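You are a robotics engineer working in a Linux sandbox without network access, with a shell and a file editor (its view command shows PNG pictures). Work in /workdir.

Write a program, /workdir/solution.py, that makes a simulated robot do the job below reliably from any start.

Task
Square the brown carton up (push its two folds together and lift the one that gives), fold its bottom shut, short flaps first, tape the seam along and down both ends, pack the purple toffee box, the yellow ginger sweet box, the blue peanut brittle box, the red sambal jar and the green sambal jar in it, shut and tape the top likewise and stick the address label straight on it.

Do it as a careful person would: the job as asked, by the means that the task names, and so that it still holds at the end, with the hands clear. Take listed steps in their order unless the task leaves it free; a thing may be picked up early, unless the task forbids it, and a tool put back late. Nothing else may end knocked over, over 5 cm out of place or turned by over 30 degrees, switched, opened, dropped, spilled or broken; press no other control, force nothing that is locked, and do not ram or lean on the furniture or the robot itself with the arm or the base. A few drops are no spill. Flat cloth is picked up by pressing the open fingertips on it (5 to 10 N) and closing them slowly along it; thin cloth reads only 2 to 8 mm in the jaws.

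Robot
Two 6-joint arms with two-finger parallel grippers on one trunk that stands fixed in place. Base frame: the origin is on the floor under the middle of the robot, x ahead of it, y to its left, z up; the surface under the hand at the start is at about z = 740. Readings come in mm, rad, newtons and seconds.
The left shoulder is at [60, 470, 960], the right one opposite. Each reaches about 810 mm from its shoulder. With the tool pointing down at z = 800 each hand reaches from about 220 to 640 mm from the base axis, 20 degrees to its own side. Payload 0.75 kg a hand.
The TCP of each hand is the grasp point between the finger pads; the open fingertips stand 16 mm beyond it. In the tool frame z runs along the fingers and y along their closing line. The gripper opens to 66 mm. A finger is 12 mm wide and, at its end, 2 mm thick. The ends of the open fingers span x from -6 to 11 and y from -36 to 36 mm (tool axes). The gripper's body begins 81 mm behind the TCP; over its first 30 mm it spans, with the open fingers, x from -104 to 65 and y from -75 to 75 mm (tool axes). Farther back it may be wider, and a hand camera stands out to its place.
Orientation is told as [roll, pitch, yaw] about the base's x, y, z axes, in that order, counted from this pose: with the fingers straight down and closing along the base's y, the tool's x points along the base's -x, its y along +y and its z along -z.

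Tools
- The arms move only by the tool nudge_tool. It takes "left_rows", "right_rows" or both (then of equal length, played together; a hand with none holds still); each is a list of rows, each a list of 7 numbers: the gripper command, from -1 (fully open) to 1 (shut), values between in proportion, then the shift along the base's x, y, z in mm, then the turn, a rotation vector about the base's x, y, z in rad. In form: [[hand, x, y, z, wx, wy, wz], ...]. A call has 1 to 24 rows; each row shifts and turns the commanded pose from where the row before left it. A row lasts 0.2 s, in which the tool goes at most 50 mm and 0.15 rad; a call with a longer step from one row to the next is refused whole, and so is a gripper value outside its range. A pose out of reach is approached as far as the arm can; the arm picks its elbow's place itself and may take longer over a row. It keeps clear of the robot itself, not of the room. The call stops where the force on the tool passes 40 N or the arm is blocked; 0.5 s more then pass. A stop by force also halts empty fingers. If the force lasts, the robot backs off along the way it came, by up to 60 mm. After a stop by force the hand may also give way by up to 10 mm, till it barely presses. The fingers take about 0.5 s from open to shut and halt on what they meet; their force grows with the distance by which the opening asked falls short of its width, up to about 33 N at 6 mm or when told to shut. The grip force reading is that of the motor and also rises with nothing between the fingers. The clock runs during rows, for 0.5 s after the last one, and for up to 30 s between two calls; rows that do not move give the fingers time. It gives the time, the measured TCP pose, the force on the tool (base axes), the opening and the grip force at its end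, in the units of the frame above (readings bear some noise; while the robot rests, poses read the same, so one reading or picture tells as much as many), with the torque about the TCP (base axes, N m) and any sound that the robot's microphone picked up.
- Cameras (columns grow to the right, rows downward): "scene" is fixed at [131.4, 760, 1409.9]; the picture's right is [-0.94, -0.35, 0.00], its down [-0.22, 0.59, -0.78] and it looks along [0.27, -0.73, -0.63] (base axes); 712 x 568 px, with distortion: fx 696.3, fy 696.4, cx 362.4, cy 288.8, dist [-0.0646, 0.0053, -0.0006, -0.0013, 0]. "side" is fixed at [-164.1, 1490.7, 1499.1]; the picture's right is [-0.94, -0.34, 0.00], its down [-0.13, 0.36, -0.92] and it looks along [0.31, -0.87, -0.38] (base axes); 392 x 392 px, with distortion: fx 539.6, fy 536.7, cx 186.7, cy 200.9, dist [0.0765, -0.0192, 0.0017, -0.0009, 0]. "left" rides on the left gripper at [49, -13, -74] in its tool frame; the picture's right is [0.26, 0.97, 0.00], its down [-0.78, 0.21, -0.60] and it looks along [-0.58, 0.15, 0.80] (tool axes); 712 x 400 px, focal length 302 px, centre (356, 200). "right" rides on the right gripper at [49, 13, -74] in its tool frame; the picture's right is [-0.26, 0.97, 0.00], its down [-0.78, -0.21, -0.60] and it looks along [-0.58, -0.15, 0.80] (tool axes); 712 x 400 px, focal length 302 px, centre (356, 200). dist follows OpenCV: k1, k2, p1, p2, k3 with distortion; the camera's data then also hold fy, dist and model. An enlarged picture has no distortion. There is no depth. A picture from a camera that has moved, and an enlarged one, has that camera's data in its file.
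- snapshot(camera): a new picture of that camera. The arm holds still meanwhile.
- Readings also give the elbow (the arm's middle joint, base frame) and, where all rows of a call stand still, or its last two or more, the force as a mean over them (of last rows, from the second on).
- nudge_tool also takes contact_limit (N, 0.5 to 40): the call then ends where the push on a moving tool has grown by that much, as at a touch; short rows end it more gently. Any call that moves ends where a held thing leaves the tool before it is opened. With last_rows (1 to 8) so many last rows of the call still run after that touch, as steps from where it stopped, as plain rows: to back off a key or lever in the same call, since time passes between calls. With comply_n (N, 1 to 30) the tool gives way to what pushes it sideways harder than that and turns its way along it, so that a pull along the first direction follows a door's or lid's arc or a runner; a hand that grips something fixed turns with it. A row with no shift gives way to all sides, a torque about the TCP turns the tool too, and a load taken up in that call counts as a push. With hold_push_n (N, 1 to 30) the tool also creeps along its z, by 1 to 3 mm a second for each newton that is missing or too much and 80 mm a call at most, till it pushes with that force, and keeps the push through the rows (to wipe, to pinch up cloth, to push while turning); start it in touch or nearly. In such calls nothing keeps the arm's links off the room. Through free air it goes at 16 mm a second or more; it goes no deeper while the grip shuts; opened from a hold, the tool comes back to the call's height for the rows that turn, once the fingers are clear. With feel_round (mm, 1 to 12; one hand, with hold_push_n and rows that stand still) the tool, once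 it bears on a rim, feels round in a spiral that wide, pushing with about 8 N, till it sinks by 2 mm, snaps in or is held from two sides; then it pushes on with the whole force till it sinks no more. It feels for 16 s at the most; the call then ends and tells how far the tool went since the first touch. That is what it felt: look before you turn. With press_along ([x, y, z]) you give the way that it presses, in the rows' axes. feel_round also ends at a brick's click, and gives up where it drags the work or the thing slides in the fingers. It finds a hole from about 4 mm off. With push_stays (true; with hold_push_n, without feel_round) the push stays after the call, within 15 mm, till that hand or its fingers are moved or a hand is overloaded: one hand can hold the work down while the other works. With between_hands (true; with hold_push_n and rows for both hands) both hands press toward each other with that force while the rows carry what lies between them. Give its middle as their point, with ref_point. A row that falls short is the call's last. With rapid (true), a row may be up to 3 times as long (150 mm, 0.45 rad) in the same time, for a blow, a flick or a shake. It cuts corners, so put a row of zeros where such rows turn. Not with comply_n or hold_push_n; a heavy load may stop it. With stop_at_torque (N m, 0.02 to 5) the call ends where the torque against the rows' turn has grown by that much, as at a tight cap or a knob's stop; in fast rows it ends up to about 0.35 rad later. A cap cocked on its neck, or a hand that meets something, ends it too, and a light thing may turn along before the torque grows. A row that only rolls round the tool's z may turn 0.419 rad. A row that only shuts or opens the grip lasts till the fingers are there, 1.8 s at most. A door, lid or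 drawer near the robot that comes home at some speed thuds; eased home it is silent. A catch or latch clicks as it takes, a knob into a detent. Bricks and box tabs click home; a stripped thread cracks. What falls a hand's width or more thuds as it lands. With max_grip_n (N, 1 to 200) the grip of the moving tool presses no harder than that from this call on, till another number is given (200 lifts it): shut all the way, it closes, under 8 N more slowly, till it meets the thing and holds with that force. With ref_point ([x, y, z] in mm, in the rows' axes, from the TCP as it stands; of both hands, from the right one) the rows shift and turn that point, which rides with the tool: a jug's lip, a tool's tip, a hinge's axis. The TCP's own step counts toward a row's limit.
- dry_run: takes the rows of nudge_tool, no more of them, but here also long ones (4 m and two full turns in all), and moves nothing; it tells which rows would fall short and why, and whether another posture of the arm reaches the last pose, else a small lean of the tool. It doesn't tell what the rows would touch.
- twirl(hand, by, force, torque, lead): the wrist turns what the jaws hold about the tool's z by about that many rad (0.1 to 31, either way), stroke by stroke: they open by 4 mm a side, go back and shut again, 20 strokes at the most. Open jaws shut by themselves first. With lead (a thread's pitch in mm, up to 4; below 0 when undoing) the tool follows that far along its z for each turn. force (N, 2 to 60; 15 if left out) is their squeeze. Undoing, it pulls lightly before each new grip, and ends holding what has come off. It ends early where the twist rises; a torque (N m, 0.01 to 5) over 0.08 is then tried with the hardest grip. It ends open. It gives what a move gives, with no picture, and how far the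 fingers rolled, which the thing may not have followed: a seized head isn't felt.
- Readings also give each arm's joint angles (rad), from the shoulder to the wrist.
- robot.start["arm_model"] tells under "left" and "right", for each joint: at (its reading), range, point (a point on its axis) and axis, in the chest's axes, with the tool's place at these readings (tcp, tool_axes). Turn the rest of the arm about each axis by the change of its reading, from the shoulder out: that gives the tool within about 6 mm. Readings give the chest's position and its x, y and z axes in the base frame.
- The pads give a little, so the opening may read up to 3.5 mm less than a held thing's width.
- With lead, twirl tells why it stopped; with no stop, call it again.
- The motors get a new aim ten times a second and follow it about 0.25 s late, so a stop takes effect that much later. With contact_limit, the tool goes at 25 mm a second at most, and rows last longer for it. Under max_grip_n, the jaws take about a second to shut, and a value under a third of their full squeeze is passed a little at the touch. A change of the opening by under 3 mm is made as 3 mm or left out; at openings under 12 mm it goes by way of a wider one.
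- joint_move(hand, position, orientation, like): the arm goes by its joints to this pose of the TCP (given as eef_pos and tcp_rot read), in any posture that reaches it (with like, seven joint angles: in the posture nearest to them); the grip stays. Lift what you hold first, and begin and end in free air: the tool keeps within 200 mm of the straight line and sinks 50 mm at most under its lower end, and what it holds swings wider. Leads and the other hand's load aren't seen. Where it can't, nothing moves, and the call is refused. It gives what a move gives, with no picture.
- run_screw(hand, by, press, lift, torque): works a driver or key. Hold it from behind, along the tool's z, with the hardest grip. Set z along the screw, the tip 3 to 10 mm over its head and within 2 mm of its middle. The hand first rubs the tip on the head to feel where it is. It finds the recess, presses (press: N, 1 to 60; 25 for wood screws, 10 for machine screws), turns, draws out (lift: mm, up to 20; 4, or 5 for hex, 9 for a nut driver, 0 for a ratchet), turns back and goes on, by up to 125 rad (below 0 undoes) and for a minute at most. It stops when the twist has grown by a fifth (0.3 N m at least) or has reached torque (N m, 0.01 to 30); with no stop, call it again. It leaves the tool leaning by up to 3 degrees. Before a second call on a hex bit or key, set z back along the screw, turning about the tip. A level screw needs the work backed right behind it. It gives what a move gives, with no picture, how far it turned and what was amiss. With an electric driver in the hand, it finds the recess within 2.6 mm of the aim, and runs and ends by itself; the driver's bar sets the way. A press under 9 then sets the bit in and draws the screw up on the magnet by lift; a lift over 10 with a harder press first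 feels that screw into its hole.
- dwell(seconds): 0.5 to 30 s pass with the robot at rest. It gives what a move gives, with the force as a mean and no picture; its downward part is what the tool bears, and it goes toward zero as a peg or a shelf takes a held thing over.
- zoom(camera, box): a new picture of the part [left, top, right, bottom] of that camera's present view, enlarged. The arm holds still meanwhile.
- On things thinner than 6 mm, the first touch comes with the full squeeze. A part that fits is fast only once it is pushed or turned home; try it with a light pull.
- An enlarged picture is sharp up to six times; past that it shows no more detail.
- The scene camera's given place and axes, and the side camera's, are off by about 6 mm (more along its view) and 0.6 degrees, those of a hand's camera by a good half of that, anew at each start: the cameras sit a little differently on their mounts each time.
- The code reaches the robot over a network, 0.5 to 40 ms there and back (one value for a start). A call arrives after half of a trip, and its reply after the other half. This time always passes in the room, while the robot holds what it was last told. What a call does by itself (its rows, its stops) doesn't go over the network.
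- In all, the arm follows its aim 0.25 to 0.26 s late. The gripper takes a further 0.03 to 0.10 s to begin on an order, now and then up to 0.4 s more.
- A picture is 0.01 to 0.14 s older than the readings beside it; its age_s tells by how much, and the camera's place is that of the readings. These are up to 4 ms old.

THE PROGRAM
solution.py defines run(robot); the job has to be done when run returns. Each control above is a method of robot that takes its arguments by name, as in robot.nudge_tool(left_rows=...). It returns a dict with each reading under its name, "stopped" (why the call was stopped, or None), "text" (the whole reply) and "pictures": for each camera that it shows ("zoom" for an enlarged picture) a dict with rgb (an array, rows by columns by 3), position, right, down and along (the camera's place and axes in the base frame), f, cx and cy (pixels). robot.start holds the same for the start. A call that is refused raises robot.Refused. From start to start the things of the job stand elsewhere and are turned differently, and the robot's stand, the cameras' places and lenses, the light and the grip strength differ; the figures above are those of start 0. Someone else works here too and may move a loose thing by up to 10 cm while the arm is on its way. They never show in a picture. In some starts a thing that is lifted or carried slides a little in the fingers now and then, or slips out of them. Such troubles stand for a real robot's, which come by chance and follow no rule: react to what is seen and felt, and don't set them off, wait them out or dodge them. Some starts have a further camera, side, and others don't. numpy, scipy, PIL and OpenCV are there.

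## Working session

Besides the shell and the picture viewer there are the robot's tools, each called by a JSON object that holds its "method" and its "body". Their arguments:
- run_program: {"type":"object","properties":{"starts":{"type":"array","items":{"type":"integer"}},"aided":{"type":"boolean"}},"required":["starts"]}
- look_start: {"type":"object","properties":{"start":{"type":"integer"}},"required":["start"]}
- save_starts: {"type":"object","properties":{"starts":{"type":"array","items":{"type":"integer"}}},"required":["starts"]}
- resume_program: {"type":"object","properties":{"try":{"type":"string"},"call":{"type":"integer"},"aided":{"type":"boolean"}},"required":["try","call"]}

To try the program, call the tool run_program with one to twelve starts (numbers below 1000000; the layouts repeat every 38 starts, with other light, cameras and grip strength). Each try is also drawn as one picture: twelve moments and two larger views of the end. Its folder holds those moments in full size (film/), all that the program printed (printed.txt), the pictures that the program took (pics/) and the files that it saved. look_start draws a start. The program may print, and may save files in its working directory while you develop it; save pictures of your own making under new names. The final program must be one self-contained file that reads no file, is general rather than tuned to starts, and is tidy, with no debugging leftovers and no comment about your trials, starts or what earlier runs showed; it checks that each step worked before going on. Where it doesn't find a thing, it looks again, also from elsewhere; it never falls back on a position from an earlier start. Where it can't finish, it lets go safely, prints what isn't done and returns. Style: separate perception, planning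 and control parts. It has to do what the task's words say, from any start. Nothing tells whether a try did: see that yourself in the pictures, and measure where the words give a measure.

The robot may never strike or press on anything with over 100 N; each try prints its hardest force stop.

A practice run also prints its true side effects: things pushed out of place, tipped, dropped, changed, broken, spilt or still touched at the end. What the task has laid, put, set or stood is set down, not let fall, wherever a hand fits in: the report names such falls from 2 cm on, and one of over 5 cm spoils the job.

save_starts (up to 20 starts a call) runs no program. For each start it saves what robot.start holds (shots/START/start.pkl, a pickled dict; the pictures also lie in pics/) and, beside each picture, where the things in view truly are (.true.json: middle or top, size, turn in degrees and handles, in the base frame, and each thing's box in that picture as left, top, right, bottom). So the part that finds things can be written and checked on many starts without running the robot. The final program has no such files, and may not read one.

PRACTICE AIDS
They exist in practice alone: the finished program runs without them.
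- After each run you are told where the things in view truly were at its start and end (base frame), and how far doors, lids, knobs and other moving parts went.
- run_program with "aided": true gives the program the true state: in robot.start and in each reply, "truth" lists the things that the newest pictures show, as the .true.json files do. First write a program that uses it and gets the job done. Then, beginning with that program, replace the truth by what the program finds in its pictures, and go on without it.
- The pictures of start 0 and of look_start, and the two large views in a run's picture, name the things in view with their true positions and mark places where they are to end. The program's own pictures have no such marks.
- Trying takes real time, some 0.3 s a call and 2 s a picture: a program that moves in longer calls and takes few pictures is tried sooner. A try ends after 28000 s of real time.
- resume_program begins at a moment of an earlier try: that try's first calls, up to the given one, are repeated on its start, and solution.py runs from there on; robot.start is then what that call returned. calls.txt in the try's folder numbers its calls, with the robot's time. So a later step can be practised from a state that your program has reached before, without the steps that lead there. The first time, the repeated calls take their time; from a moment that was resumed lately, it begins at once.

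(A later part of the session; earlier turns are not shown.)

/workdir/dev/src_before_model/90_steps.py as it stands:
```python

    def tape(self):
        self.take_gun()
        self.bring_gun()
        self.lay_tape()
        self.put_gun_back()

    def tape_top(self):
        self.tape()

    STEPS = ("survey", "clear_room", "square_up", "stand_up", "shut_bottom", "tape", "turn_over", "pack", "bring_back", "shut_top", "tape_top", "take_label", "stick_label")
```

```bash
cd /workdir; cat src/54_flaps.py
```

```text
    def stand_up(self):
        """Stands the carton on its top flaps at the place where it is shut."""
        for _ in range(4):
            self.carry_by_flap()
            self.watch()
            carton = self.see_carton([self.place.carton.settled(lying) for lying in (False, True)], corner=True)
            if carton.axes[2, 2] > 0.9 and norm(flat(carton.centre - self.work)) < 25 and abs(wrap(carton.yaw - WORK_YAW)) < 10 * DEG:
                return
        raise Trouble("the carton could not be stood up")

    def carry_by_flap(self):
        rig, left, carton = self.rig, self.left, self.place.carton
        grasp, path = flap_carrying(carton, self.work)
        left.open_to(50)
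        before = shifted(grasp, -grasp[1][:, 2] * 60)
        rig.go(left, best_way(left, [(0, [before, grasp], None)])[2], self.place.obstacles(), 15)
        rig.settle(left, within=4, tries=2)
        rig.line({left: grasp})
        rig.settle(left, within=2.5, tries=2)
        rig.set_fingers({left: 0})
        DEV.say('flap', left.width)
        if 1 < left.width < 6:
            left.hold(np.array([(*TIP, 10)]))
            with contextlib.suppress(Slip, Touch):
                rig.follow({left: path[:8]})
                rig.follow({left: path[8:]})
                rig.settle(left, within=4, tries=2)
                rig.line({left: shifted(path[-1], -Z * 15)}, 8)
            left.unload()
            carton.centre, carton.axes = chained(left.aim, chained(inverse(grasp), carton.pose))
        rig.set_fingers({left: 50})
        rig.line({left: shifted(left.aim, Z * 15 - left.aim[1][:, 2] * 50)})

    def take_flaps(self, *hands):
        """Lowers the open fingers over the edges of standing flaps."""
        rig, above = self.rig, {}
        for hand in hands:
            hand.arm.open_to(hand.gap)
            above[hand.arm] = hand.pose(hand.degrees, 108)
            rig.go(hand.arm, best_way(hand.arm, [(0, [above[hand.arm]], None)])[2], self.place.obstacles(), 10)
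        rig.settle(*above, within=3.5, tries=2)
        rig.line({hand.arm: hand.pose(hand.degrees) for hand in hands})
        DEV.fl('take')

    def bend_flaps(self, hands, stages):
        """Folds flaps through the stages, given in degrees."""
        for degrees in stages:
            paths = {hand.arm: [hand.pose(t) for t in np.linspace(hand.degrees, degrees, 4)[1:]] for hand in hands}
            self.rig.follow(paths, 12, brace={hand.arm: hand.resistance(degrees) for hand in hands})
            for hand in hands:
                hand.degrees, hand.carton.upper[hand.k] = degrees, max(0, degrees) * DEG
            DEV.fl(degrees)

    def crease(self, hand):
        """Bends a short flap so far beyond shut that it will stay down."""
        self.bend_flaps([hand], (115, 135, CREASE_ANGLE, CREASE_ANGLE))
        self.rig.wait(8)

    def leave_flaps(self, *hands):
        self.rig.follow({hand.arm: [hand.pose(t) for t in np.linspace(hand.degrees, 78, 4)[1:]] + [shifted(hand.pose(78), Z * 75)]
                         for hand in hands})
        for hand in hands:
            hand.carton.upper[hand.k] = 86 * DEG

    def fold_short_flaps(self, offset, slant, flip):
        """Folds both short flaps and creases the far one; the arguments tell how the left hand stands."""
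        carton = self.place.carton
        carton.upper[:], carton.corner = 0, np.pi / 2
        stances = np.array([(0, 14, 12), (60, 25, 15), (95, 27, 18), (148, -2, 18)])
        near = FlapHand(self.left, carton, 0, 32, offset, stances * (1, 1, slant), flip)
        far = FlapHand(self.right, carton, 1, 32, 9, stances * (1, 1, -1), -1)
        self.take_flaps(near, far)
        self.bend_flaps([near, far], (20, 45, 70, 88))
        self.crease(far)
        return near, far

    def front_flap(self, offset):
        return FlapHand(self.right, self.place.carton, 2, 36, offset, ((0, 0, 24), (40, 12, 28), (90, 30, 30)), -1)

    def back_flap(self):
        return FlapHand(self.left, self.place.carton, 3, 38, -60, ((0, 0, -28), (40, 12, -28), (90, 26, -28)))

    def pin_down(self, front, newtons):
        """The hand on the shut front flap draws its inner finger out of the other flap's way, by steps that its joints can give."""
        for front.gap in (29, 22, 15, 8):
            self.right.open_to(front.gap)
            self.rig.follow({self.right: [front.pose(90)]}, 6, brace={self.right: -Z * 9}, learn=False)
        self.rig.follow({self.right: [front.pose(90)]}, brace={self.right: -Z * newtons})

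    def shut_beside(self, back, front):
        """Brings the back flap down beside the finger on the front one, which makes room if the flap's edge meets it."""
        rig, left, right = self.rig, self.left, self.right
        for radius in (50, 40):
            rig.follow({left: [back.pose(t) for t in np.linspace(back.degrees, 88, 4)[1:]]}, 12, brace={left: back.resistance(88)}, learn=False)
            back.degrees = 88
            DEV.fl('beside')
            if left.miss[2] > -8:
                break
            rig.follow({right: [front.pose(90, radius)]}, 6, brace={right: -Z * 10}, learn=False)
            front.carton.upper[back.k] = 85 * DEG
            back.carton = front.carton = self.see_carton()
        self.bend_flaps([back], (89, 90))

    def straddle(self, back):
        """Leaves the left hand holding both long flaps down, astride the seam."""
        rig, left, right, carton = self.rig, self.left, self.right, self.place.carton
        rig.follow({left: [back.pose(90, lean=0)]}, 6, brace={left: -Z * 10})
        DEV.fl('both')
        rig.follow({right: [shifted(right.aim, Z * 30), shifted(right.aim, Z * 90 + carton.axes @ (50, -50, 0))], left: [left.aim] * 2},
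                   12, brace={left: -Z * 17})
        carton.upper[:] = np.pi / 2
        DEV.fl('end')

    def shut_bottom(self):
        """Both short flaps are creased to stay down. The long ones are pushed against each other while they are steep."""
        near, far = self.fold_short_flaps(-9, 1, -1)
        self.bend_flaps([far], (95,))
        self.crease(near)
        self.leave_flaps(near, far)
        self.see_carton()
        front, back = self.front_flap(-25), self.back_flap()
        front.radii = (0, 32), (66, 59)
        self.take_flaps(back, front)
        self.bend_flaps([front, back], (15, 32, 47))
        self.bend_flaps([front], (68, 88, 90))
        self.pin_down(front, 11)
        self.bend_flaps([back], (68,))
        self.shut_beside(back, front)
        self.straddle(back)

    def shut_top(self):
        """The goods leave no room to crease the near flap, so it is held until a long flap lies on it.

        The finger slides down that flap as it pushes, which keeps the carton from sliding away.
        """
        rig, left = self.rig, self.left
        near, far = self.fold_short_flaps(22, 0.4, 1)
        self.leave_flaps(far)
        self.bend_flaps([near], (96,))
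        front = self.front_flap(0)
        front.radii = (-5, 35, 55, 90), (71, 58, 58, 66)
        self.take_flaps(front)
        self.bend_flaps([front], (15, 35, 55, 72, 88, 90))
        self.pin_down(front, 16)
        rig.follow({left: [near.pose(92), shifted(near.pose(90), Z * 30), shifted(near.pose(90), Z * 100)]})
        near.carton.upper[0] = np.pi / 2
        self.see_carton()
        back = self.back_flap()
        self.take_flaps(back)
        self.bend_flaps([back], (15, 35, 55, 72))
        self.shut_beside(back, front)
        self.straddle(back)
```

```bash
cd /workdir; cat src/90_steps.py src/56_tape.py src/58_move.py; grep -n "== step" runs/125_start53/log.txt; sed -n '/== shut_bottom/,$p' runs/125_start53/log.txt | cut -c1-220 | head -80
```

```text
    def tape(self):
        """Tapes the seam that is up, and goes over it again while some of it is seen to be bare."""
        bare = [-1, 0, 1]
        for attempt in range(3):
            if attempt:
                self.anchor()
            self.use_gun(bare)
            bare = self.see_tape()
            if not bare:
                return
        raise Trouble("the tape does not cover the seam and both ends")

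    def tape_top(self):
        """Tapes the top, and takes the tape gun back to its own place if it had to be shifted."""
        self.tape()
        with contextlib.suppress(Trouble):
            self.draw_gun_to(*self.gun_home)

    def give_up(self):
        """Puts what the hands hold back where they took it, and takes them clear."""
        rig = self.rig
        for arm in rig.arms:
            with contextlib.suppress(Trouble):
                rig.regain(arm)
                if arm.source:
                    rig.line({arm: shifted(arm.aim, Z * 60)}, 15)
                    way = [(0, [shifted(arm.source, Z * 70), arm.source], None)]
                    rig.go(arm, best_way(arm, way)[2], self.place.obstacles(), 10, CARRYING_PACE)
                    rig.line({arm: arm.source}, 10)
                    arm.unload()
                    rig.set_fingers({arm: 66})
                rig.line({arm: shifted(arm.aim, Z * 70 - arm.aim[1][:, 2] * 30)}, 15)
        if self.work is not None:
            self.watch()


STEPS = [(Job.survey, "find the things"),
         (Job.clear_room, "clear the place of work"),
         (Job.square_up, "square the carton up"),
         (Job.stand_up, "stand it bottom up"),
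         (Job.shut_bottom, "fold the bottom shut"),
         (Job.tape, "tape the bottom"),
         (Job.turn_over, "turn the carton over"),
         (Job.pack, "pack the goods"),
         (Job.bring_back, "bring the carton within reach of both hands"),
         (Job.shut_top, "fold the top shut"),
         (Job.tape_top, "tape the top"),
         (Job.label, "stick the label on")]


def run(robot):
    job = Job(robot)
    for k, (step, _) in enumerate(STEPS):
        try:
            step(job)
        except Exception as trouble:
            print("Stopped:", trouble)
            print("Not done:", "; ".join(words for _, words in STEPS[k:]))
            with contextlib.suppress(Trouble, robot.Refused):
                job.give_up()
            return
    print("The carton is packed, taped and labelled.")

    def grip_gun(self, seat):
        """Shuts the fingers on the tape gun's handle, so that it has this seat; returns the tool's pose, or None if it missed."""
        rig, right, gun = self.rig, self.right, self.place.gun
        right.open_to(66)
        at, before = chained(gun.pose, inverse(seat)), gun.place
        rig.go(right, best_way(right, [(0, [shifted(at, Z * 75), at], None)])[2], self.place.obstacles(), 20)
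        rig.settle(right, within=4, tries=1)
        if not gun.locate([self.eyes.look("right"), self.eyes.look("scene")]):
            return self.find_again(gun, right)
        if norm(gun.place - before) > 12:
            return None
        at, self.gun_home = chained(gun.pose, inverse(seat)), self.gun_home or (gun.place, gun.yaw)
        rig.line({right: shifted(at, Z * 30)})
        rig.settle(right, within=2.5, tries=2)
        rig.line({right: at}, 15)
        rig.settle(right, within=2, tries=2)
        rig.set_fingers({right: 0})
        DEV.say('gun', right.width, right.miss)
        if abs(right.width - 23) < 4:
            return at
        self.let_gun_go(at)

    def let_gun_go(self, at):
        self.rig.set_fingers({self.right: 66})
        self.rig.line({self.right: shifted(at, Z * 75)})

    def shift_gun(self, shift, turn=0.0):
        """Draws the tape gun over the table with the upright hand, which needs less room than the leaning one."""
        rig, right, gun = self.rig, self.right, self.place.gun

        def track(seat):
            return [chained((gun.place + shift * t, rot_z(gun.yaw + turn * t)), inverse(seat)) for t in np.linspace(0, 1, 5)]

        seats = [chained((0 * Z, rot_z(way_round)), gun_seat(0.0, 8)) for way_round in (np.pi, 0)]
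        seat = best_way(right, [(k, track(seat), seat) for k, seat in enumerate(seats)])[1]
        if self.grip_gun(seat):
            poses = track(seat)
            rig.follow({right: [shifted(pose, Z * 4) for pose in poses] + poses[-1:]}, 6 + 6 * abs(turn))
            rig.settle(right, within=3, tries=2)
            gun.place, gun.yaw = gun.place + shift, gun.yaw + turn
            self.let_gun_go(poses[-1])

    def take_gun(self):
        """Takes hold of the tape gun; where it lies too near the robot's stand for that, shifts it first."""
        for _ in range(6):
            room = hand_clearance(chained(self.place.gun.pose, inverse(gun_seat(40 * DEG))), 66, STAND)
            if room < 8:
                self.shift_gun(X * (16 - room))
            elif self.grip_gun(gun_seat(40 * DEG)):
                self.gun_hand = GunHand(self.right, gun_seat(46 * DEG))
                return
        raise Trouble("the tape gun could not be picked up")

    def put_gun_back(self):
        rig, right, gun = self.rig, self.right, self.place.gun
        at = self.gun_hand.lying(gun)
        rig.go(right, best_way(right, [(0, [shifted(at, Z * 65), at], None)])[2], self.place.obstacles(gun), 20, 25)
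        rig.line({right: shifted(at, Z * 25)}, 20)
        rig.settle(right, within=4, tries=1)
        rig.line({right: shifted(at, -Z * 3)}, 8)
        right.unload()
        rig.follow({right: [at]})
        self.let_gun_go(at)

    def draw_gun_to(self, place, yaw):
        gun = self.place.gun
        for _ in range(5):
            turn = wrap(yaw - gun.yaw)
            if norm(place - gun.place) < 20 and abs(turn) < 8 * DEG:
                return
            share = min(1.0, 80 * DEG / (abs(turn) + 1e-6))
            self.shift_gun((place - gun.place) * share, turn * share)
        raise Trouble("the tape gun could not be drawn to its place")

    def find_fallen_gun(self):
        right, gun = self.right, self.place.gun
        gun.place = at_height(right.where, TABLE) + heading(gun.yaw) * 30
        self.let_gun_go(right.now)
        self.rig.wait(2)
        if not gun.locate(self.look_down(right, gun.place + Z * 110)):
            self.find_again(gun, right)

    def use_gun(self, bare):
        """Picks the tape gun up, makes a pass with it and puts it back. If it slips out, it is first drawn to where it lay."""
        gun, home = self.place.gun, None
        for _ in range(6):
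            self.take_gun()
            home = home or (gun.place, gun.yaw)
            with contextlib.suppress(Slip):
                self.rig.line({self.right: shifted(self.right.aim, Z * 75)}, 15)
                self.lay_tape(bare)
                bare = []
                return self.put_gun_back()
            try:
                self.find_fallen_gun()
                self.draw_gun_to(*home)
            except Trouble as trouble:
                print("The tape gun has slipped out of the hand and is not back at its place:", trouble)
            if not bare:
                return
        raise Trouble("the tape gun does not stay in the hand")

    def bring_gun(self):
        """Holds the gun over the far end of the carton and looks where its roller is."""
        rig, right, gun, carton = self.rig, self.right, self.place.gun, self.place.carton
        start = GunHand(right, gun_seat(46 * DEG)).rolling(carton, 175, 80, -18)
        rig.go(right, best_way(right, [(0, [start], None)], tolerance=0.5)[2], self.place.obstacles(gun), 20, 25)
        rig.settle(right, within=5, tries=1)
        views = self.eyes.look_all()
        seat = find_gun_seat(gun, views, right.now)
        carton = self.place.carton = self.see_carton(views=views).on_seam(views[1])
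        aside = find_roller(views[1], chained(right.now, seat), carton.axes[:, 1:])[0]
        self.gun_hand = GunHand(right, shifted(seat, right.now[1].T @ carton.axes[:, 1] * aside))
        DEV.seen()
        DEV.tp('bring')

    def anchor(self):
        rig, left = self.rig, self.left
        left.open_to(0)
        rig.go(left, best_way(left, [(0, [shifted(anchor_pose(self.place.carton), Z * 30)], None)])[2], self.place.obstacles(), 15)
        press_beside_seam(rig, self.place.carton)

    def lay_tape(self, bare):
        for _ in range(3):
            self.bring_gun()
            taping = Taping(self.rig, self.place.carton, self.gun_hand, bare)
            try:
                return taping.run()
            except Astray:
                taping.lift()
        raise Trouble("the tape gun does not stay on the carton")

    def see_tape(self):
        """The faces on which tape is missing."""
        rig, carton, obstacles = self.rig, self.place.carton, self.place.obstacles()
        for arm, end in ((self.left, -1), (self.right, 1)):
            arm.open_to(66)
            rig.go(arm, best_way(arm, end_viewing_ways(arm, carton, end), obstacles, wanted=25)[2], obstacles, 20)
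        rig.wait(0.5)
        views = self.eyes.look_all()
        return self.see_carton(views=views).bare_faces(*views[1:])

    def squeeze(self, clamp, poses, pitches, newtons):
        """Moves the carton through poses while the hands press against it."""
        n = poses[-1][1][:, 1]
        self.rig.follow({self.left: [clamp.left(pose, pitch) for pose, pitch in zip(poses, pitches)],
                         self.right: [clamp.right(pose) for pose in poses]},
                        20, brace={self.left: -n * newtons, self.right: n * newtons}, learn=False)
        DEV.cl(poses[-1])
        if abs((self.left.where - self.right.where) @ n - 2 * (HALF_WIDTH + BOARD + 3)) > 18:
            raise Slip("the carton is not between the hands")

    def take_carton(self, clamp, pose, pitch):
        rig, left, right = self.rig, self.left, self.right
        left.open_to(66)
        right.open_to(0)
        for arm, before in ((left, clamp.left(pose, pitch, 25)), (right, clamp.right(pose, 25))):
            rig.go(arm, best_way(arm, [(0, [before], None)])[2], self.place.obstacles(), 15)
        rig.settle(left, right, within=3.5, tries=2)
        rig.follow({left: [clamp.left(pose, pitch)], right: [clamp.right(pose)]}, 10, learn=False)
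        self.squeeze(clamp, [pose], [pitch], 10)

    def leave_carton(self, across):
        self.rig.follow({arm: [shifted(arm.aim, -across * arm.sign * away) for away in (2, 25)] for arm in self.rig.arms}, 10, learn=False)

    def slide_carton(self, point, yaw, newtons):
        """Slides the carton over the table between the hands until it is seen at its place."""
        for more in (0, 4, 7, 9):
            carton = self.place.carton
            start = level_pose(carton.centre, carton.axes[:, 1])
            end = at_height(point, carton.centre[2]), rot_z(yaw)
            if norm(start[0] - end[0]) < 20 and norm(rotvec(end[1] @ start[1].T)) < 6 * DEG:
                return
            clamp, way = Clamp(-45, 14 if carton.centre[2] < TABLE + 80 else -14), [blend(start, end, t / 6) for t in range(1, 7)]
            with contextlib.suppress(Slip, Touch):
                self.take_carton(clamp, start, 42)
                for part in (way[:3], way[3:]):
                    self.squeeze(clamp, part, [42] * 3, newtons + more)
                    carton.centre, carton.axes = chained(part[-1], chained(inverse(start), carton.pose))
                    start = part[-1]
            self.leave_carton(start[1][:, 1])
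            self.watch()
            self.see_carton(reach=20)
        raise Trouble("the carton could not be slid to its place")

    def roll_carton(self):
        """Lifts the carton about its centre of weight and turns it toward upright; looks how it hangs before it sets it down."""
        carton, clamp = self.place.carton, Clamp(0, 0)
        grip, across, high = carton.at(*BALANCE), carton.axes[:, 1], PACK_PLACE + Z * 192
        roll = 0.0 if carton.axes[2, 2] < -0.5 else np.pi / 2
        end = roll - carton.roll if roll else np.pi

        def move(points, rolls):
            self.squeeze(clamp, [level_pose(p, across, r) for p, r in zip(points, rolls)], list(map(rolling_pitch, points, rolls)), 17)

        self.take_carton(clamp, level_pose(grip, across, roll), rolling_pitch(grip, roll))
        move([at_height(grip, high[2])], [roll])
        across = heading(PACK_YAW + np.pi / 2)
        for rolls in np.split(np.linspace(roll, end, 13)[1:], 4):
            move([high] * 3, rolls)
        carton.centre, carton.axes = placed(high, rot_z(PACK_YAW), BALANCE)
        hanging = carton.swung(self.eyes.look_all())
        DEV.say('hangs', hanging.roll / DEG, hanging.share, hanging.at(*BALANCE) - high)
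        if hanging.score <= 0:
            raise Slip("the carton is not between the hands")
        self.place.carton, last = way_to_rest(hanging, end)
        rolls = np.linspace(end, last, int(abs(last - end) / 0.25) + 2)
        move([high] * len(rolls), rolls)
        low = high + Z * (self.place.carton.at(*BALANCE) - hanging.at(*BALANCE))
        move([low + Z * 44], [last])
        move([low + Z * 20, low + Z * 8, low - Z * 3], [last] * 3)

    def turn_over(self):
        """Turns the carton onto its taped bottom."""
        self.slide_carton(PACK_PLACE, PACK_YAW, 11)
        carton = self.place.carton
        carton.axes, carton.corner = carton.axes @ rot_y(np.pi), np.pi - carton.corner
        carton.upper, carton.lower = carton.lower, carton.upper
        for _ in range(4):
            with contextlib.suppress(Slip, Touch):
                self.roll_carton()
            self.leave_carton(carton.axes[:, 1])
            self.watch()
            views = self.eyes.look_all()
            carton = self.see_carton([self.place.carton.resting(k * np.pi / 2) for k in (0, 1, -1)], views, reach=20)
            carton = self.place.carton = carton.right_way_up(views)
            if carton.axes[2, 2] > 0.9:
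                return self.slide_carton(PACK_PLACE, PACK_YAW, 11)
        raise Trouble("the carton could not be turned over")

    def bring_back(self):
        """Slides the packed carton to where the hands can shut and tape it."""
        self.watch()
        self.see_carton()
        self.slide_carton(self.work, WORK_YAW, 15)
== shut_bottom call 317 sim 409 real 607 T[392, -241, 876] 2/90 w88,88~ B 89 89 52 9 T 0 0~ 8~ 1
   gunfound (26997, 0.97)
   gun 21.8 [ 3.6 -0.3  0.9]
FAIL Trouble('no way for the hand to get there') @ tape:2646 > use_gun:2372 > lay_tape:2406 > bring_gun:2388 > best_way:1063
== fail 329
T[392, -241, 876] 2/90 w88,88~ B 90 89 52 9 T 0 0~ 8~ 1~
gave up
```

```bash
cd /workdir; sed -n '/== square_up/,$p' runs/125_start53/log.txt | cut -c1-240 | head -80; echo; sed -n '/== stand_up/,/== shut_bottom/p' runs/125_start50/log.txt | cut -c1-240; sed -n 238,320p runs/125_start53/calls.txt | cut -c1-160
```

```text
== square_up call 228 sim 301 real 434 T[393, -40, 742] -90/0 w90,90 B 0 0 0~ 0 T 0 0 0~ 0~
   flap 2.6
   M[404 -83 876] yaw-39 cor89 up[0 0 0 0] lo[0 0 0 0] sh0.99 | T[347, -151, 876] -37/90 w87~,87 B 0 0 0 -1 T 0~ 0 0 0~
== stand_up call 242 sim 327 real 464 T[347, -151, 876] -37/90 w87~,87 B 0 0 0 -1 T 0~ 0 0 0~
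  take L[-120  -10  115]m[-2  1 -1]F[ 1 -1  2] R[124  10 111]m[-2 -2  3]F[1 5 0] T[347, -151, 876] -37/90 w87,87 B 0 0 0 -1 T 0~ 0 0~ 0~
  20 L[-88  -8 112]m[3 0 3]F[-8  2 -1] R[ 89   6 111]m[-3  2  3]F[7 5 0] T[341, -152, 877] -38/90 w86,86 B 18 15 0 -1 T 0~ 0 0~ 0~
  45 L[-63 -13 103]m[ 2  5 -1]F[-4 -1  4] R[ 70   7 102]m[-8  1  0]F[7 4 3] T[341, -155, 876] -37/90 w85,85 B 40 37 -2 -1 T 0~ 0 0~ 0~
  70 L[-46  -8  78]m[1 1 1]F[-3 -2  6] R[50  6 82]m[-6  1 -2]F[5 3 4] T[343, -154, 876] -38/90 w87,87 B 68 65 -2 -2 T 0 0~ 0~ 0~
  88 L[-40  -6  57]m[ 0 -1  3]F[ 0 -2  5] R[40  8 61]m[ 0 -1 -2]F[3 2 4] T[345, -154, 876] -38/90 w88,88 B 90 87 -2 -2 T 0 0~ 0~ 0~
  115 L[-39  -6  55]m[-1 -1  5]F[ 0 -1  3] R[42  8 27]m[ 1 -1  0]F[1 3 3] T[345, -154, 876] -38/90 w88,88 B 91 114 -2 -2 T 0~ 0 0~ 0~
  135 L[-40  -5  54]m[ 0 -1  6]F[ 0 -2  4] R[54  8  2]m[0 0 2]F[0 3 3] T[345, -155, 876] -38/90 w88,88 B 91 135 -2 -2 T 0~ 0 0~ 0~
  148 L[-38  -3  54]m[-2 -4  6]F[ 0 -2  4] R[62 10 -5]m[ 4  0 -3]F[-2  0  1] T[349, -155, 876] -38/90 w89,89 B 91 141 -2 -2 T 0~ 0 0~ 0~
  148 L[-38  -3  54]m[-2 -4  6]F[-1  0  4] R[65 10 -8]m[ 1 -1  0]F[-2  1  4] T[349, -155, 876] -38/90 w89,89 B 92 146 -2 -2 T 0~ 0 0~ 0~
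  95 L[-38  -1  53]m[-2 -6  7]F[-1 -1  4] R[35  6 47]m[4 1 4]F[-1 -4  0] T[349, -155, 876] -38/90 w89,89 B 92 98 -2 -2 T 0~ 0 0~ 0~
  115 L[-42  -6  28]m[-1 -1 -2]F[-4  1  3] R[34  6 48]m[5 1 4]F[-2 -3  0] T[346, -153, 876] -38/90 w88,88 B 114 98 -2 -2 T 0 0~ 0~ 0~
  135 L[-54  -8   5]m[-1  0 -1]F[-4  1  2] R[35  6 47]m[4 1 4]F[-1 -3  0] T[345, -153, 876] -38/90 w88,88 B 134 98 -2 -2 T 0 0~ 0~ 0~
  148 L[-67 -10  -7]m[ 1  1 -1]F[-4  2  2] R[35  6 47]m[5 1 4]F[-2 -3  0] T[344, -151, 876] -39/90 w88,88 B 147 98 -2 -2 T 0 0~ 0~ 0~
  148 L[-64 -10  -8]m[-2  1  0]F[2 0 3] R[35  6 47]m[5 1 4]F[-1 -2  0] T[344, -151, 876] -39/90 w88,88 B 146 98 -2 -2 T 0 0~ 0~ 0~
   M[393 -70 876] yaw-43 cor90 up[86 86  0  0] lo[0 0 0 0] sh0.99 | T[334, -139, 876] -41/90 w88,88 B 92 93 -1 -2 T 0~ 0 0~ 0~
  take L[-60  85 115]m[ 0 -2  0]F[-1  1  1] R[-24 -84 115]m[-1  0 -1]F[0 0 2] T[334, -139, 876] -41/90 w88,88 B 92 93 -1 -2 T 0~ 0~ 0 0~
  15 L[-64  44 112]m[4 9 4]F[-4  6 -1] R[-22 -55 114]m[-2  0 -1]F[ 2 -7  3] T[334, -142, 876] -40/90 w88,88 B 92 93 18 13 T 0~ 0~ 0 0~
  32 L[-59  38 108]m[-2 -4  3]F[1 5 6] R[-22 -38 105]m[-2 -1  0]F[ 1 -5  4] T[332, -145, 876] -40/90 w88,88 B 92 93 38 16 T 0~ 0~ 2 0~
  47 L[-60  27 105]m[-2 -6 -3]F[1 6 6] R[-22 -28  92]m[-1  1  5]F[ 0 -2  5] T[330, -146, 876] -39/90 w88,88 B 92 91 55 26 T 0~ 0~ 4 0~
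  68 L[-60  27 105]m[-2 -6 -3]F[2 5 6] R[-23 -17  79]m[1 2 3]F[ 1 -2  4] T[330, -147, 876] -39/90 w88,88 B 92 89 72 27 T 0~ 0~ 4 0~
  88 L[-60  26 105]m[-2 -6 -4]F[0 5 6] R[-23 -11  61]m[2 1 2]F[0 0 5] T[330, -147, 876] -39/90 w88,88 B 90 90 90 27 T 0~ 0~ 4 0~
  90 L[-60  26 105]m[-2 -6 -3]F[0 5 7] R[-23 -11  61]m[2 1 0]F[1 0 4] T[330, -147, 876] -39/90 w88,88 B 90 90 90 27 T 0~ 0~ 4 0~
  68 L[-61  11  85]m[-2 -4 -1]F[0 3 6] R[-23 -24  55]m[-1  1  1]F[ 1 -1  3] T[312, -176, 876] -38/90 w88,88 B 90 89 84 15 T 0~ 0~ 8~ -4
  beside L[-64  -1  72]m[ 0  3 -9]F[-5  2 17] R[-23 -24  55]m[-2  2  1]F[0 0 3] T[305, -187, 876] -37/90 w88,88 B 90 89 80 9 T 0~ 0~ 8~ -7
   M[382 -89 876] yaw-2 cor90 up[86 86 90 85] lo[0 0 0 0] sh0.90 | T[300, -191, 876] -37/90 w88,88 B 90 89 82 8 T 0~ 0~ 8~ -10
  beside L[-62   9  49]m[-2 -8 14]F[-1  7  0] R[-28   7  50]m[0 3 6]F[ 2 -1  3] T[318, -247, 876] -23/90 w88,88 B 92 89 65 10 T 0~ 0~ 8~ -1
  89 L[-61   8  49]m[-3 -7 13]F[2 3 6] R[-28   7  49]m[0 4 6]F[ 0 -1  3] T[319, -248, 876] -23/90 w88,88 B 92 89 65 10 T 0~ 0~ 8~ -1
  90 L[-62   6  48]m[-1 -4 13]F[ 2 -1 -1] R[-29   7  50]m[0 4 6]F[ 0 -1  2] T[327, -250, 876] -20/90 w88,88 B 92 89 63 9 T 0~ 0~ 8~ -0
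  both L[-66  -5  53]m[6 6 1]F[-2  6  0] R[-28   6  49]m[0 5 6]F[ 2 -1  1] T[370, -252, 876] -6/90 w88,88 B 92 89 60 12 T 0~ 0~ 8~ 1
  end L[-67   0  51]m[7 1 3]F[0 0 1] R[ 21 -36 152]m[ 1 -3 -6]F[ 1  0 -1] T[392, -241, 876] 2/90 w88,88~ B 89 89 52 9 T 0 0~ 8~ 1
== shut_bottom call 317 sim 409 real 607 T[392, -241, 876] 2/90 w88,88~ B 89 89 52 9 T 0 0~ 8~ 1
   gunfound (26997, 0.97)
   gun 21.8 [ 3.6 -0.3  0.9]
FAIL Trouble('no way for the hand to get there') @ tape:2646 > use_gun:2372 > lay_tape:2406 > bring_gun:2388 > best_way:1063
== fail 329
T[392, -241, 876] 2/90 w88,88~ B 90 89 52 9 T 0 0~ 8~ 1~
gave up

== stand_up call 223 sim 311 real 457 T[346, -149, 876] -38/90 w86~,86 B 0 0 0 -0 T 0~ 0 0 0~
  take L[-122   -7  116]m[ 0 -1 -1]F[0 0 2] R[124   7 110]m[-2  1  4]F[2 6 1] T[346, -149, 876] -38/90 w86,86 B 0 0 0 -0 T 0~ 0 0~ 0~
  20 L[-89  -8 110]m[4 0 5]F[-10   1  -2] R[ 87   7 111]m[-2  1  4]F[7 5 0] T[343, -153, 876] -37/90 w88,88 B 22 16 0 -0 T 0~ 0 0~ 0~
  45 L[-63 -11 101]m[2 4 1]F[-4 -1  3] R[ 69   7 102]m[-8  1  0]F[7 5 2] T[344, -155, 876] -36/90 w88,88 B 47 39 0 -0 T 0~ 0 0~ 0~
  70 L[-45  -9  77]m[0 2 2]F[-3 -2  4] R[51  6 80]m[-6  1 -1]F[5 4 3] T[344, -155, 876] -36/90 w88,88 B 74 69 0 -0 T 0~ 0 0~ 0~
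  88 L[-40  -8  60]m[ 0  1 -1]F[-2 -2  4] R[37  7 60]m[3 0 0]F[3 4 3] T[344, -155, 876] -36/90 w88,88 B 91 92 0 -0 T 0~ 0 0~ 0~
  115 L[-39  -7  59]m[-1  0  1]F[ 0 -1  3] R[41  8 26]m[2 0 0]F[1 2 2] T[345, -154, 876] -36/90 w88,88 B 92 117 0 -0 T 0~ 0 0~ 0~
  135 L[-39  -5  58]m[-1 -2  2]F[ 0 -2  5] R[56  9  6]m[-1  0 -2]F[-1  4  2] T[346, -155, 876] -37/90 w89,89 B 92 137 0 -0 T 0~ 0 0~ 0~
  148 L[-38  -4  58]m[-1 -3  2]F[ 0 -1  4] R[66 10 -5]m[-1 -1 -3]F[-1  0  4] T[348, -155, 876] -37/90 w89,89 B 92 149 0 -0 T 0~ 0 0~ 0~
  148 L[-38  -4  58]m[-1 -3  2]F[ 0 -1  3] R[69 10 -7]m[-3  0  0]F[-2  1  3] T[348, -155, 876] -37/90 w89,89 B 92 151 0 -0 T 0~ 0 0~ 0~
  95 L[-38  -3  56]m[-2 -4  4]F[-1 -1  3] R[32  6 48]m[7 1 4]F[-2 -4  0] T[348, -155, 876] -37/90 w89,89 B 93 101 0 -0 T 0~ 0 0~ 0~
  115 L[-43  -6  28]m[-1 -2 -2]F[-4  0  4] R[31  6 48]m[8 1 4]F[-2 -2 -1] T[347, -154, 876] -37/90 w89,89 B 115 100 0 -2 T 0 0~ 0~ 0~
  135 L[-54  -8   6]m[-1 -1 -1]F[-5  2  3] R[31  6 48]m[8 0 3]F[-2 -2  0] T[345, -153, 876] -37/90 w88,88 B 133 100 0 -2 T 0 0~ 0~ 0~
  148 L[-65  -8  -7]m[-1 -1 -1]F[-5  1  1] R[31  6 48]m[8 0 3]F[-1 -2  0] T[345, -152, 876] -37/90 w88,88 B 146 100 0 -2 T 0 0~ 0~ 0~
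  148 L[-66  -8  -7]m[ 0 -1 -1]F[-4  3  1] R[31  6 48]m[8 0 3]F[-2 -2 -1] T[344, -152, 876] -37/90 w88,88 B 146 100 0 -2 T 0 0~ 0~ 0~
   M[397 -79 876] yaw-39 cor90 up[86 86  0  0] lo[0 0 0 0] sh0.99 | T[342, -148, 876] -37/90 w88,88 B 88 92 0 -2 T 0~ 0 0~ 0~
  take L[-61  83 119]m[ 1  1 -5]F[1 0 1] R[-25 -85 115]m[ 0  1 -1]F[1 0 1] T[342, -148, 876] -37/90 w88,88 B 88 92 0 -2 T 0~ 0~ -0 0~
  15 L[-65  43 112]m[4 9 4]F[-3  8  1] R[-18 -55 111]m[-6  1  2]F[ 1 -8  2] T[347, -155, 876] -34/90 w88,88 B 88 92 22 14 T 0~ 0~ -0 0~
  32 L[-61  37 111]m[-1 -3  0]F[-3  5  7] R[-17 -39 103]m[-7  0  2]F[ 3 -6  4] T[347, -156, 876] -35/90 w88,88 B 89 92 40 21 T 0~ 0~ 0 0~
  47 L[-60  23 103]m[-2 -2 -1]F[0 4 6] R[-20 -27  94]m[-3  0  3]F[ 3 -3  4] T[347, -156, 876] -35/90 w88,88 B 89 92 56 39 T 0~ 0~ 0 0~
  68 L[-60  23 103]m[-2 -2 -2]F[0 4 6] R[-24 -16  80]m[1 2 1]F[ 3 -1  4] T[347, -156, 876] -35/90 w88,88 B 89 92 74 39 T 0~ 0~ 0 0~
  88 L[-60  22 103]m[-2 -2 -1]F[1 4 7] R[-25 -10  65]m[ 4  0 -2]F[ 2 -2  6] T[347, -156, 876] -35/90 w88,88 B 90 92 90 39 T 0~ 0~ 0 0~
  90 L[-60  22 103]m[-2 -2 -1]F[1 3 5] R[-26 -10  64]m[ 5  0 -3]F[ 2 -3  9] T[347, -156, 876] -35/90 w88,88 B 90 92 90 40 T 0~ 0~ -0 0~
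  68 L[-61   5  87]m[-2  2 -3]F[2 0 8] R[-27 -21  59]m[ 3 -2 -3]F[ 0  1 11] T[345, -159, 876] -35/90 w88,88 B 90 92 90 63 T 0~ 0~ 3 0~
  beside L[-63   3  64]m[ 0 -1 -1]F[ 1 -1 12] R[-27 -21  60]m[ 2 -2 -4]F[ 0  0 11] T[345, -159, 876] -35/90 w88,88 B 90 92 90 90 T 0 0~ 3~ 0~
  89 L[-62   3  64]m[-1 -2 -3]F[-1  1 14] R[-26 -21  59]m[ 2 -2 -4]F[ 0  2 11] T[345, -159, 876] -35/90 w88,88 B 90 92 90 90 T 0 0~ 3~ 0~
  90 L[-62   4  65]m[-1 -2 -4]F[-3  0 14] R[-26 -21  59]m[ 2 -1 -3]F[-1  1 10] T[345, -159, 876] -35/90 w88,88 B 90 92 90 90 T 0 0~ 3~ 0~
  both L[-59   1  57]m[-1 -1 -3]F[-6  2 15] R[-27 -21  59]m[ 3 -2 -3]F[ 0  0 10] T[345, -159, 876] -35/90 w88,88 B 90 92 90 90 T 0 0~ 3~ 0~
  end L[-59  -1  57]m[-1  1 -2]F[-2  1 21] R[ 25 -71 145]m[ 1 -2  1]F[2 3 1] T[344, -161, 876] -35/90 w88,88 B 90 92 90 90 T 0 0~ 3~ 0~
== shut_bottom call 293 sim 392 real 581 T[344, -161, 876] -35/90 w88,88 B 90 92 90 90 T 0 0~ 3~ 0~
238 323.7 s nudge_tool
239 326.9 s nudge_tool
240 326.9 s snapshot
241 326.9 s snapshot
242 326.9 s snapshot
243 330.4 s nudge_tool
244 332.5 s nudge_tool
245 333.7 s nudge_tool
246 333.7 s snapshot
247 335.4 s nudge_tool
248 335.4 s snapshot
249 336.6 s nudge_tool
250 336.6 s snapshot
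251 337.7 s nudge_tool
252 337.7 s snapshot
253 338.9 s nudge_tool
254 338.9 s snapshot
255 340.7 s nudge_tool
256 340.7 s snapshot
257 342.2 s nudge_tool
258 342.2 s snapshot
259 343.4 s nudge_tool
260 343.4 s snapshot
261 344.5 s nudge_tool
262 344.5 s snapshot
263 353.1 s dwell
264 355.6 s nudge_tool
265 355.6 s snapshot
266 357.1 s nudge_tool
267 357.1 s snapshot
268 358.9 s nudge_tool
269 358.9 s snapshot
270 360.1 s nudge_tool
271 360.1 s snapshot
272 361.2 s nudge_tool
273 361.2 s snapshot
274 369.8 s dwell
275 372.3 s nudge_tool
276 372.3 s snapshot
277 372.4 s snapshot
278 372.4 s snapshot
279 375.4 s nudge_tool
280 378.5 s nudge_tool
281 379.7 s nudge_tool
282 379.7 s snapshot
283 381.5 s nudge_tool
284 381.5 s snapshot
285 382.6 s nudge_tool
286 382.6 s snapshot
287 383.8 s nudge_tool
288 383.8 s snapshot
289 384.9 s nudge_tool
290 384.9 s snapshot
291 386.1 s nudge_tool
292 386.1 s snapshot
293 387.2 s nudge_tool
294 387.2 s snapshot
295 388.4 s nudge_tool
296 389.7 s nudge_tool
297 390.4 s nudge_tool
298 391.1 s nudge_tool
299 391.8 s nudge_tool
300 393.4 s nudge_tool
301 393.5 s snapshot
302 394.7 s nudge_tool
303 394.7 s snapshot
304 395.6 s nudge_tool
305 395.6 s snapshot
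306 395.7 s snapshot
307 395.7 s snapshot
308 399.7 s nudge_tool
309 399.7 s snapshot
310 400.8 s nudge_tool
311 400.8 s snapshot
312 402.2 s nudge_tool
313 402.2 s snapshot
314 405.7 s nudge_tool
315 405.7 s snapshot
316 408.9 s nudge_tool
317 408.9 s snapshot
318 413.1 s nudge_tool
319 413.1 s snapshot
320 413.2 s snapshot
```

```bash
cd /workdir; cat src/32_hands.py | sed -n 1,140p; grep -n "def fl" -A22 dev/wrap.py; ls runs/125_start53/pics | wc -l; ls runs/125_start53/pics | tail -60 | tr '\n' ' '
```

```text
class FoldHands:
    """Poses of the two hands at the folds of the flat carton; u runs from the left fold to the right one.

    The right hand leans so that its outer fingertip is `bite` lower than the inner one, which lies on the carton.
    """

    GAP = 30

    def __init__(self, left, right, blank, bite):
        self.left, self.right = left, right
        self.u = heading(BLANK_YAW + wrap(blank.yaw - BLANK_YAW, np.pi))
        self.v, self.steep = cross(Z, self.u), np.arccos(bite / self.GAP) / DEG
        left.point = vec(2.5, -2 * np.sign(self.stop(Z)[1][:, 1] @ self.u), 16)
        right.point = vec(2.5, self.GAP / 2 * np.sign(self.lifter(Z)[1][:, 1] @ self.u), 16)

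    def stop(self, point, slope=52):
        return placed(point, frame(mix(self.u, -Z, slope * DEG), x=-self.v), self.left.point)

    def lifter(self, point, slope=None, lean=0):
        axes = frame(mix(-self.u, -Z, (slope or self.steep) * DEG), x=-self.v)
        return placed(point, rot(self.u * lean * DEG) @ axes, self.right.point)

    def on_arc(self, hinge, degrees, more=0):
        return self.lifter(hinge + mix(self.u, Z, degrees * DEG) * (2 * HALF_WIDTH + more),
                           np.interp(degrees, (45, 90), (72, 83)), np.interp(degrees, (90, 135), (0, -18)))


def flap_carrying(carton, point):
    """The pose that pinches the open carton's back flap, and the path from there that stands the carton at the point."""
    s, tipped, turn = carton.axes[:, 0], np.arccos(min(1.0, carton.axes[2, 2])), wrap(WORK_YAW - carton.yaw)
    hinge, onward, normal = carton.flap(3, 0.0)
    grasp, path = (hinge + onward * 64 + normal * BOARD / 2 - s * 35, frame(mix(-onward, s, 37 * DEG), x=-s)), []
    for t in np.linspace(0, 1, 16)[1:]:
        lean = np.interp(t, (0.1, 0.75), (tipped, 0))
        height = (HALF_WIDTH + BOARD) * np.sin(lean) + (HALF_HEIGHT + FLAP) * np.cos(lean) + np.interp(t, (0, 0.1, 0.75, 1), (0, 30, 30, 14))
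        centre = at_height(carton.centre + (point - carton.centre) * t, TABLE + height)
        turning = rot_z(np.interp(t, (0.4, 1), (0, turn))) @ rot(s * (lean - tipped))
        path.append(shifted(turned(grasp, turning, carton.centre), centre - carton.centre))
    return grasp, path


class FlapHand:
    """Poses in which a fingertip lies on the outer face of one of the carton's upper flaps.

    `stances` tells, for some angles of the flap, how far the hand leans outward and along the hinge. With a gap,
    the flap begins between the fingers; without, the shut fingers push with their edge.
    """

    def __init__(self, arm, carton, k, gap, offset, stances, flip=1):
        self.arm, self.carton, self.k, self.gap, self.offset, self.flip = arm, carton, k, gap, offset, flip
        self.stances, self.degrees = np.transpose(stances), carton.upper[k] / DEG - 12
        self.radii = (0, 90), (66, 66)

    def pose(self, degrees, radius=None, lean=None):
        hinge, onward, normal = self.carton.flap(self.k, degrees * DEG)
        _, outward, along = self.carton.side(self.k)
        usual, slant = (np.interp(degrees, self.stances[0], row) for row in self.stances[1:])
        down = -Z - outward * np.tan((usual if lean is None else lean) * DEG) - along * np.tan(slant * DEG)
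        spot = hinge + onward * (radius or np.interp(degrees, *self.radii)) + normal * BOARD + along * self.offset
        if self.gap:
            return placed(spot, frame(down, y=outward * self.flip), vec(2.5, self.flip * self.gap / 2, 16))
        return placed(spot, frame(down, x=-outward), vec(np.interp(degrees, (50, 100), (10, -5)), 0, 16))

    def resistance(self, degrees):
        """The force that the hand has to exert."""
        return -self.carton.flap(self.k, degrees * DEG)[2] * (4.5 if self.k in SHORT else 7.0)



class GunHand:
    """Poses of the tool that holds the tape gun."""

    BALLS = np.array([(20, 0, 29, 45), (35, 9, 29, 56), (-110, -17, 29, 22), (-145, -17, 29, 18), (100, -25, 29, 35), (141, -50, 29, 28)])

    def __init__(self, arm, seat):
        self.seat = seat
        arm.hold(np.c_[seat[0] + self.BALLS[:, :3] @ seat[1].T, self.BALLS[:, 3]], 4.6, seat[0] + seat[1] @ ROLLER)

    def lying(self, gun):
        return chained(gun.pose, inverse(self.seat))

    def rolling(self, carton, along, up, degrees):
        """The roller is over the seam's line, and the gun points down, turned by `degrees` toward the far end."""
        s = carton.axes[:, 0]
        x, y = mix(-Z, s, degrees * DEG), mix(s, Z, degrees * DEG)
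        return chained(placed(carton.at(along, 0, up), np.column_stack([x, y, cross(x, y)]), ROLLER), inverse(self.seat))


def anchor_pose(carton):
    """Where the shut left fingers hold the carton down and leave the seam free."""
    s, n = carton.axes[:, 0], carton.axes[:, 1]
    return placed(carton.at(-45, 60, TOP), frame(-Z - n * 0.85 + s * 0.25, y=n), TIP)


class Clamp:
    """Poses in which the hands squeeze the long walls: two fingertips of the left hand against one of the right."""

    def __init__(self, along, up):
        self.spot = vec(along, 0, up)

    def left(self, pose, pitch, away=0.0):
        centre, axes = pose
        n = axes[:, 1]
        return placed(centre + axes @ self.spot + n * (HALF_WIDTH + BOARD + 3 + away),
                      frame(mix(-n, -axes[:, 2], pitch * DEG), y=-axes[:, 0]), TIP)

    def right(self, pose, away=0.0):
        centre, axes = pose
        n = axes[:, 1]
        return placed(centre + axes @ self.spot - n * (HALF_WIDTH + BOARD + 3 + away),
                      frame(mix(mix(n, cross(Z, n), 22 * DEG), -Z, 40 * DEG), x=cross(Z, n)), TIP)


def level_pose(point, across, roll=0.0):
    """A frame at the point whose y is `across`, with its far end turned up by the roll."""
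    return point, frame(Z, y=across) @ rot_y(-roll)


def rolling_pitch(point, roll):
    """How far the left hand leans while it rolls the carton: hardly, so that its pads bear, until it has to keep off the table."""
    return np.interp(point[2] - TABLE, (68, 112), (26 if roll < np.pi / 2 else -13, 5))


def way_to_rest(carton, roll):
    """The carton's rest, upright if can be, that the hands reach from their present roll; and their roll there."""
    for rest in np.array((0, 180, 90, -90)) * DEG:
        beyond = wrap(roll + rest - carton.roll - np.pi / 2)
        if abs(beyond) < 130 * DEG and (rest or abs(beyond) > 38 * DEG):
            return carton.resting(rest), np.pi / 2 + np.clip(beyond, -110 * DEG, 110 * DEG)


FLOOR = TABLE + 2 * BOARD


class Slot:
    """A place in the carton. The hand is too wide to come down upright beside a wall.

    So it leans toward the middle: along the seam by the way it has taken the thing, and across it by tilting the
    thing, which rocks back when it is let go. It comes down `spare` beyond the place, with its camera toward `facing`.
    """
70:def fl(tag):
71-    j=sol.JOB;peek();print(' ',tag,local(j.left),local(j.right),tcarton())
72-def say(*a): print('  ',*[round(float(x),2) if isinstance(x,(float,np.floating)) else x for x in a])
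73-def true_frame():
74-    c=TRUTH['brown carton'];m=sol.JOB.place.carton;yaw=m.yaw+wrap(c['yaw']*DEG-m.yaw,np.pi);R=rot_z(yaw);p=vec(*c['centre'])
75-    return p+R[:,1]*85*np.sign((m.centre-p)@R[:,1]),R
76-def tp(tag):
77-    j=sol.JOB;peek();r=j.right;o=''
78-    if 'red tape gun' in FRESH:
79-        g=TRUTH['red tape gun'];C=vec(*g['centre']);G=r.now[1]@j.gun_hand.seat[1]
80-        G=rot(cross(G@unit([93.6,17,0]),unit(C-vec(*g['handles'][0]))))@G;p,R=true_frame()
81-        o=f"true{np.round((C+G@vec(141,-50,0)-p)@R).astype(int)} ax{np.round(G[:,2]@R/DEG).astype(int)[[0,2]]} t{np.arctan2(G[:,0]@R[:,0],-G[2,0])/DEG:.0f}"
82-    t=tcarton().split(' T ')[0]
83-    print(' ',np.round(tag).astype(int) if isinstance(tag,tuple) else tag,local(r).split('F')[0],'f',r.felt@j.place.carton.axes,o,f'w{r.width:.0f}',t.split(' w')[0],news())
84-HEARD=[0]
85-def news():
86-    h=sol.JOB.rig.heard;o=h[HEARD[0]:];HEARD[0]=len(h);return o.replace('heard:','')
87-def snap(*c):
88-    for x in c: sol.JOB.rig.robot.snapshot(camera=x)
89-def main(robot,resume=None,until=None,then=None,steps=None):
90-    sys.stdout=open('log.txt','w',buffering=1);t0=time.time();todo=[f.__name__ for f,_ in STEPS]
91-    if resume:
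92-        job,n,T=load(resume);TRUTH.update(T);p=Proxy(robot,n)
234
287_scene.json 287_scene.png 289_scene.json 289_scene.png 292_scene.json 292_scene.png 294_scene.json 294_scene.png 296_scene.json 296_scene.png 298_scene.json 298_scene.png 300_scene.json 300_scene.png 303_scene.json 303_scene.png 304_left.json 304_left.png 305_right.json 305_right.png 309_scene.json 309_scene.png 311_scene.json 311_scene.png 313_scene.json 313_scene.png 315_scene.json 315_scene.png 317_scene.json 317_scene.png 319_scene.json 319_scene.png 321_scene.json 321_scene.png 328_scene.json 328_scene.png 330_scene.json 330_scene.png 332_scene.json 332_scene.png 333_left.json 333_left.png 334_right.json 334_right.png 336_scene.json 336_scene.png 338_scene.json 338_scene.png 340_scene.json 340_scene.png 342_scene.json 342_scene.png 344_scene.json 344_scene.png 346_right.json 346_right.png 347_scene.json 347_scene.png 357_scene.json 357_scene.png 
```

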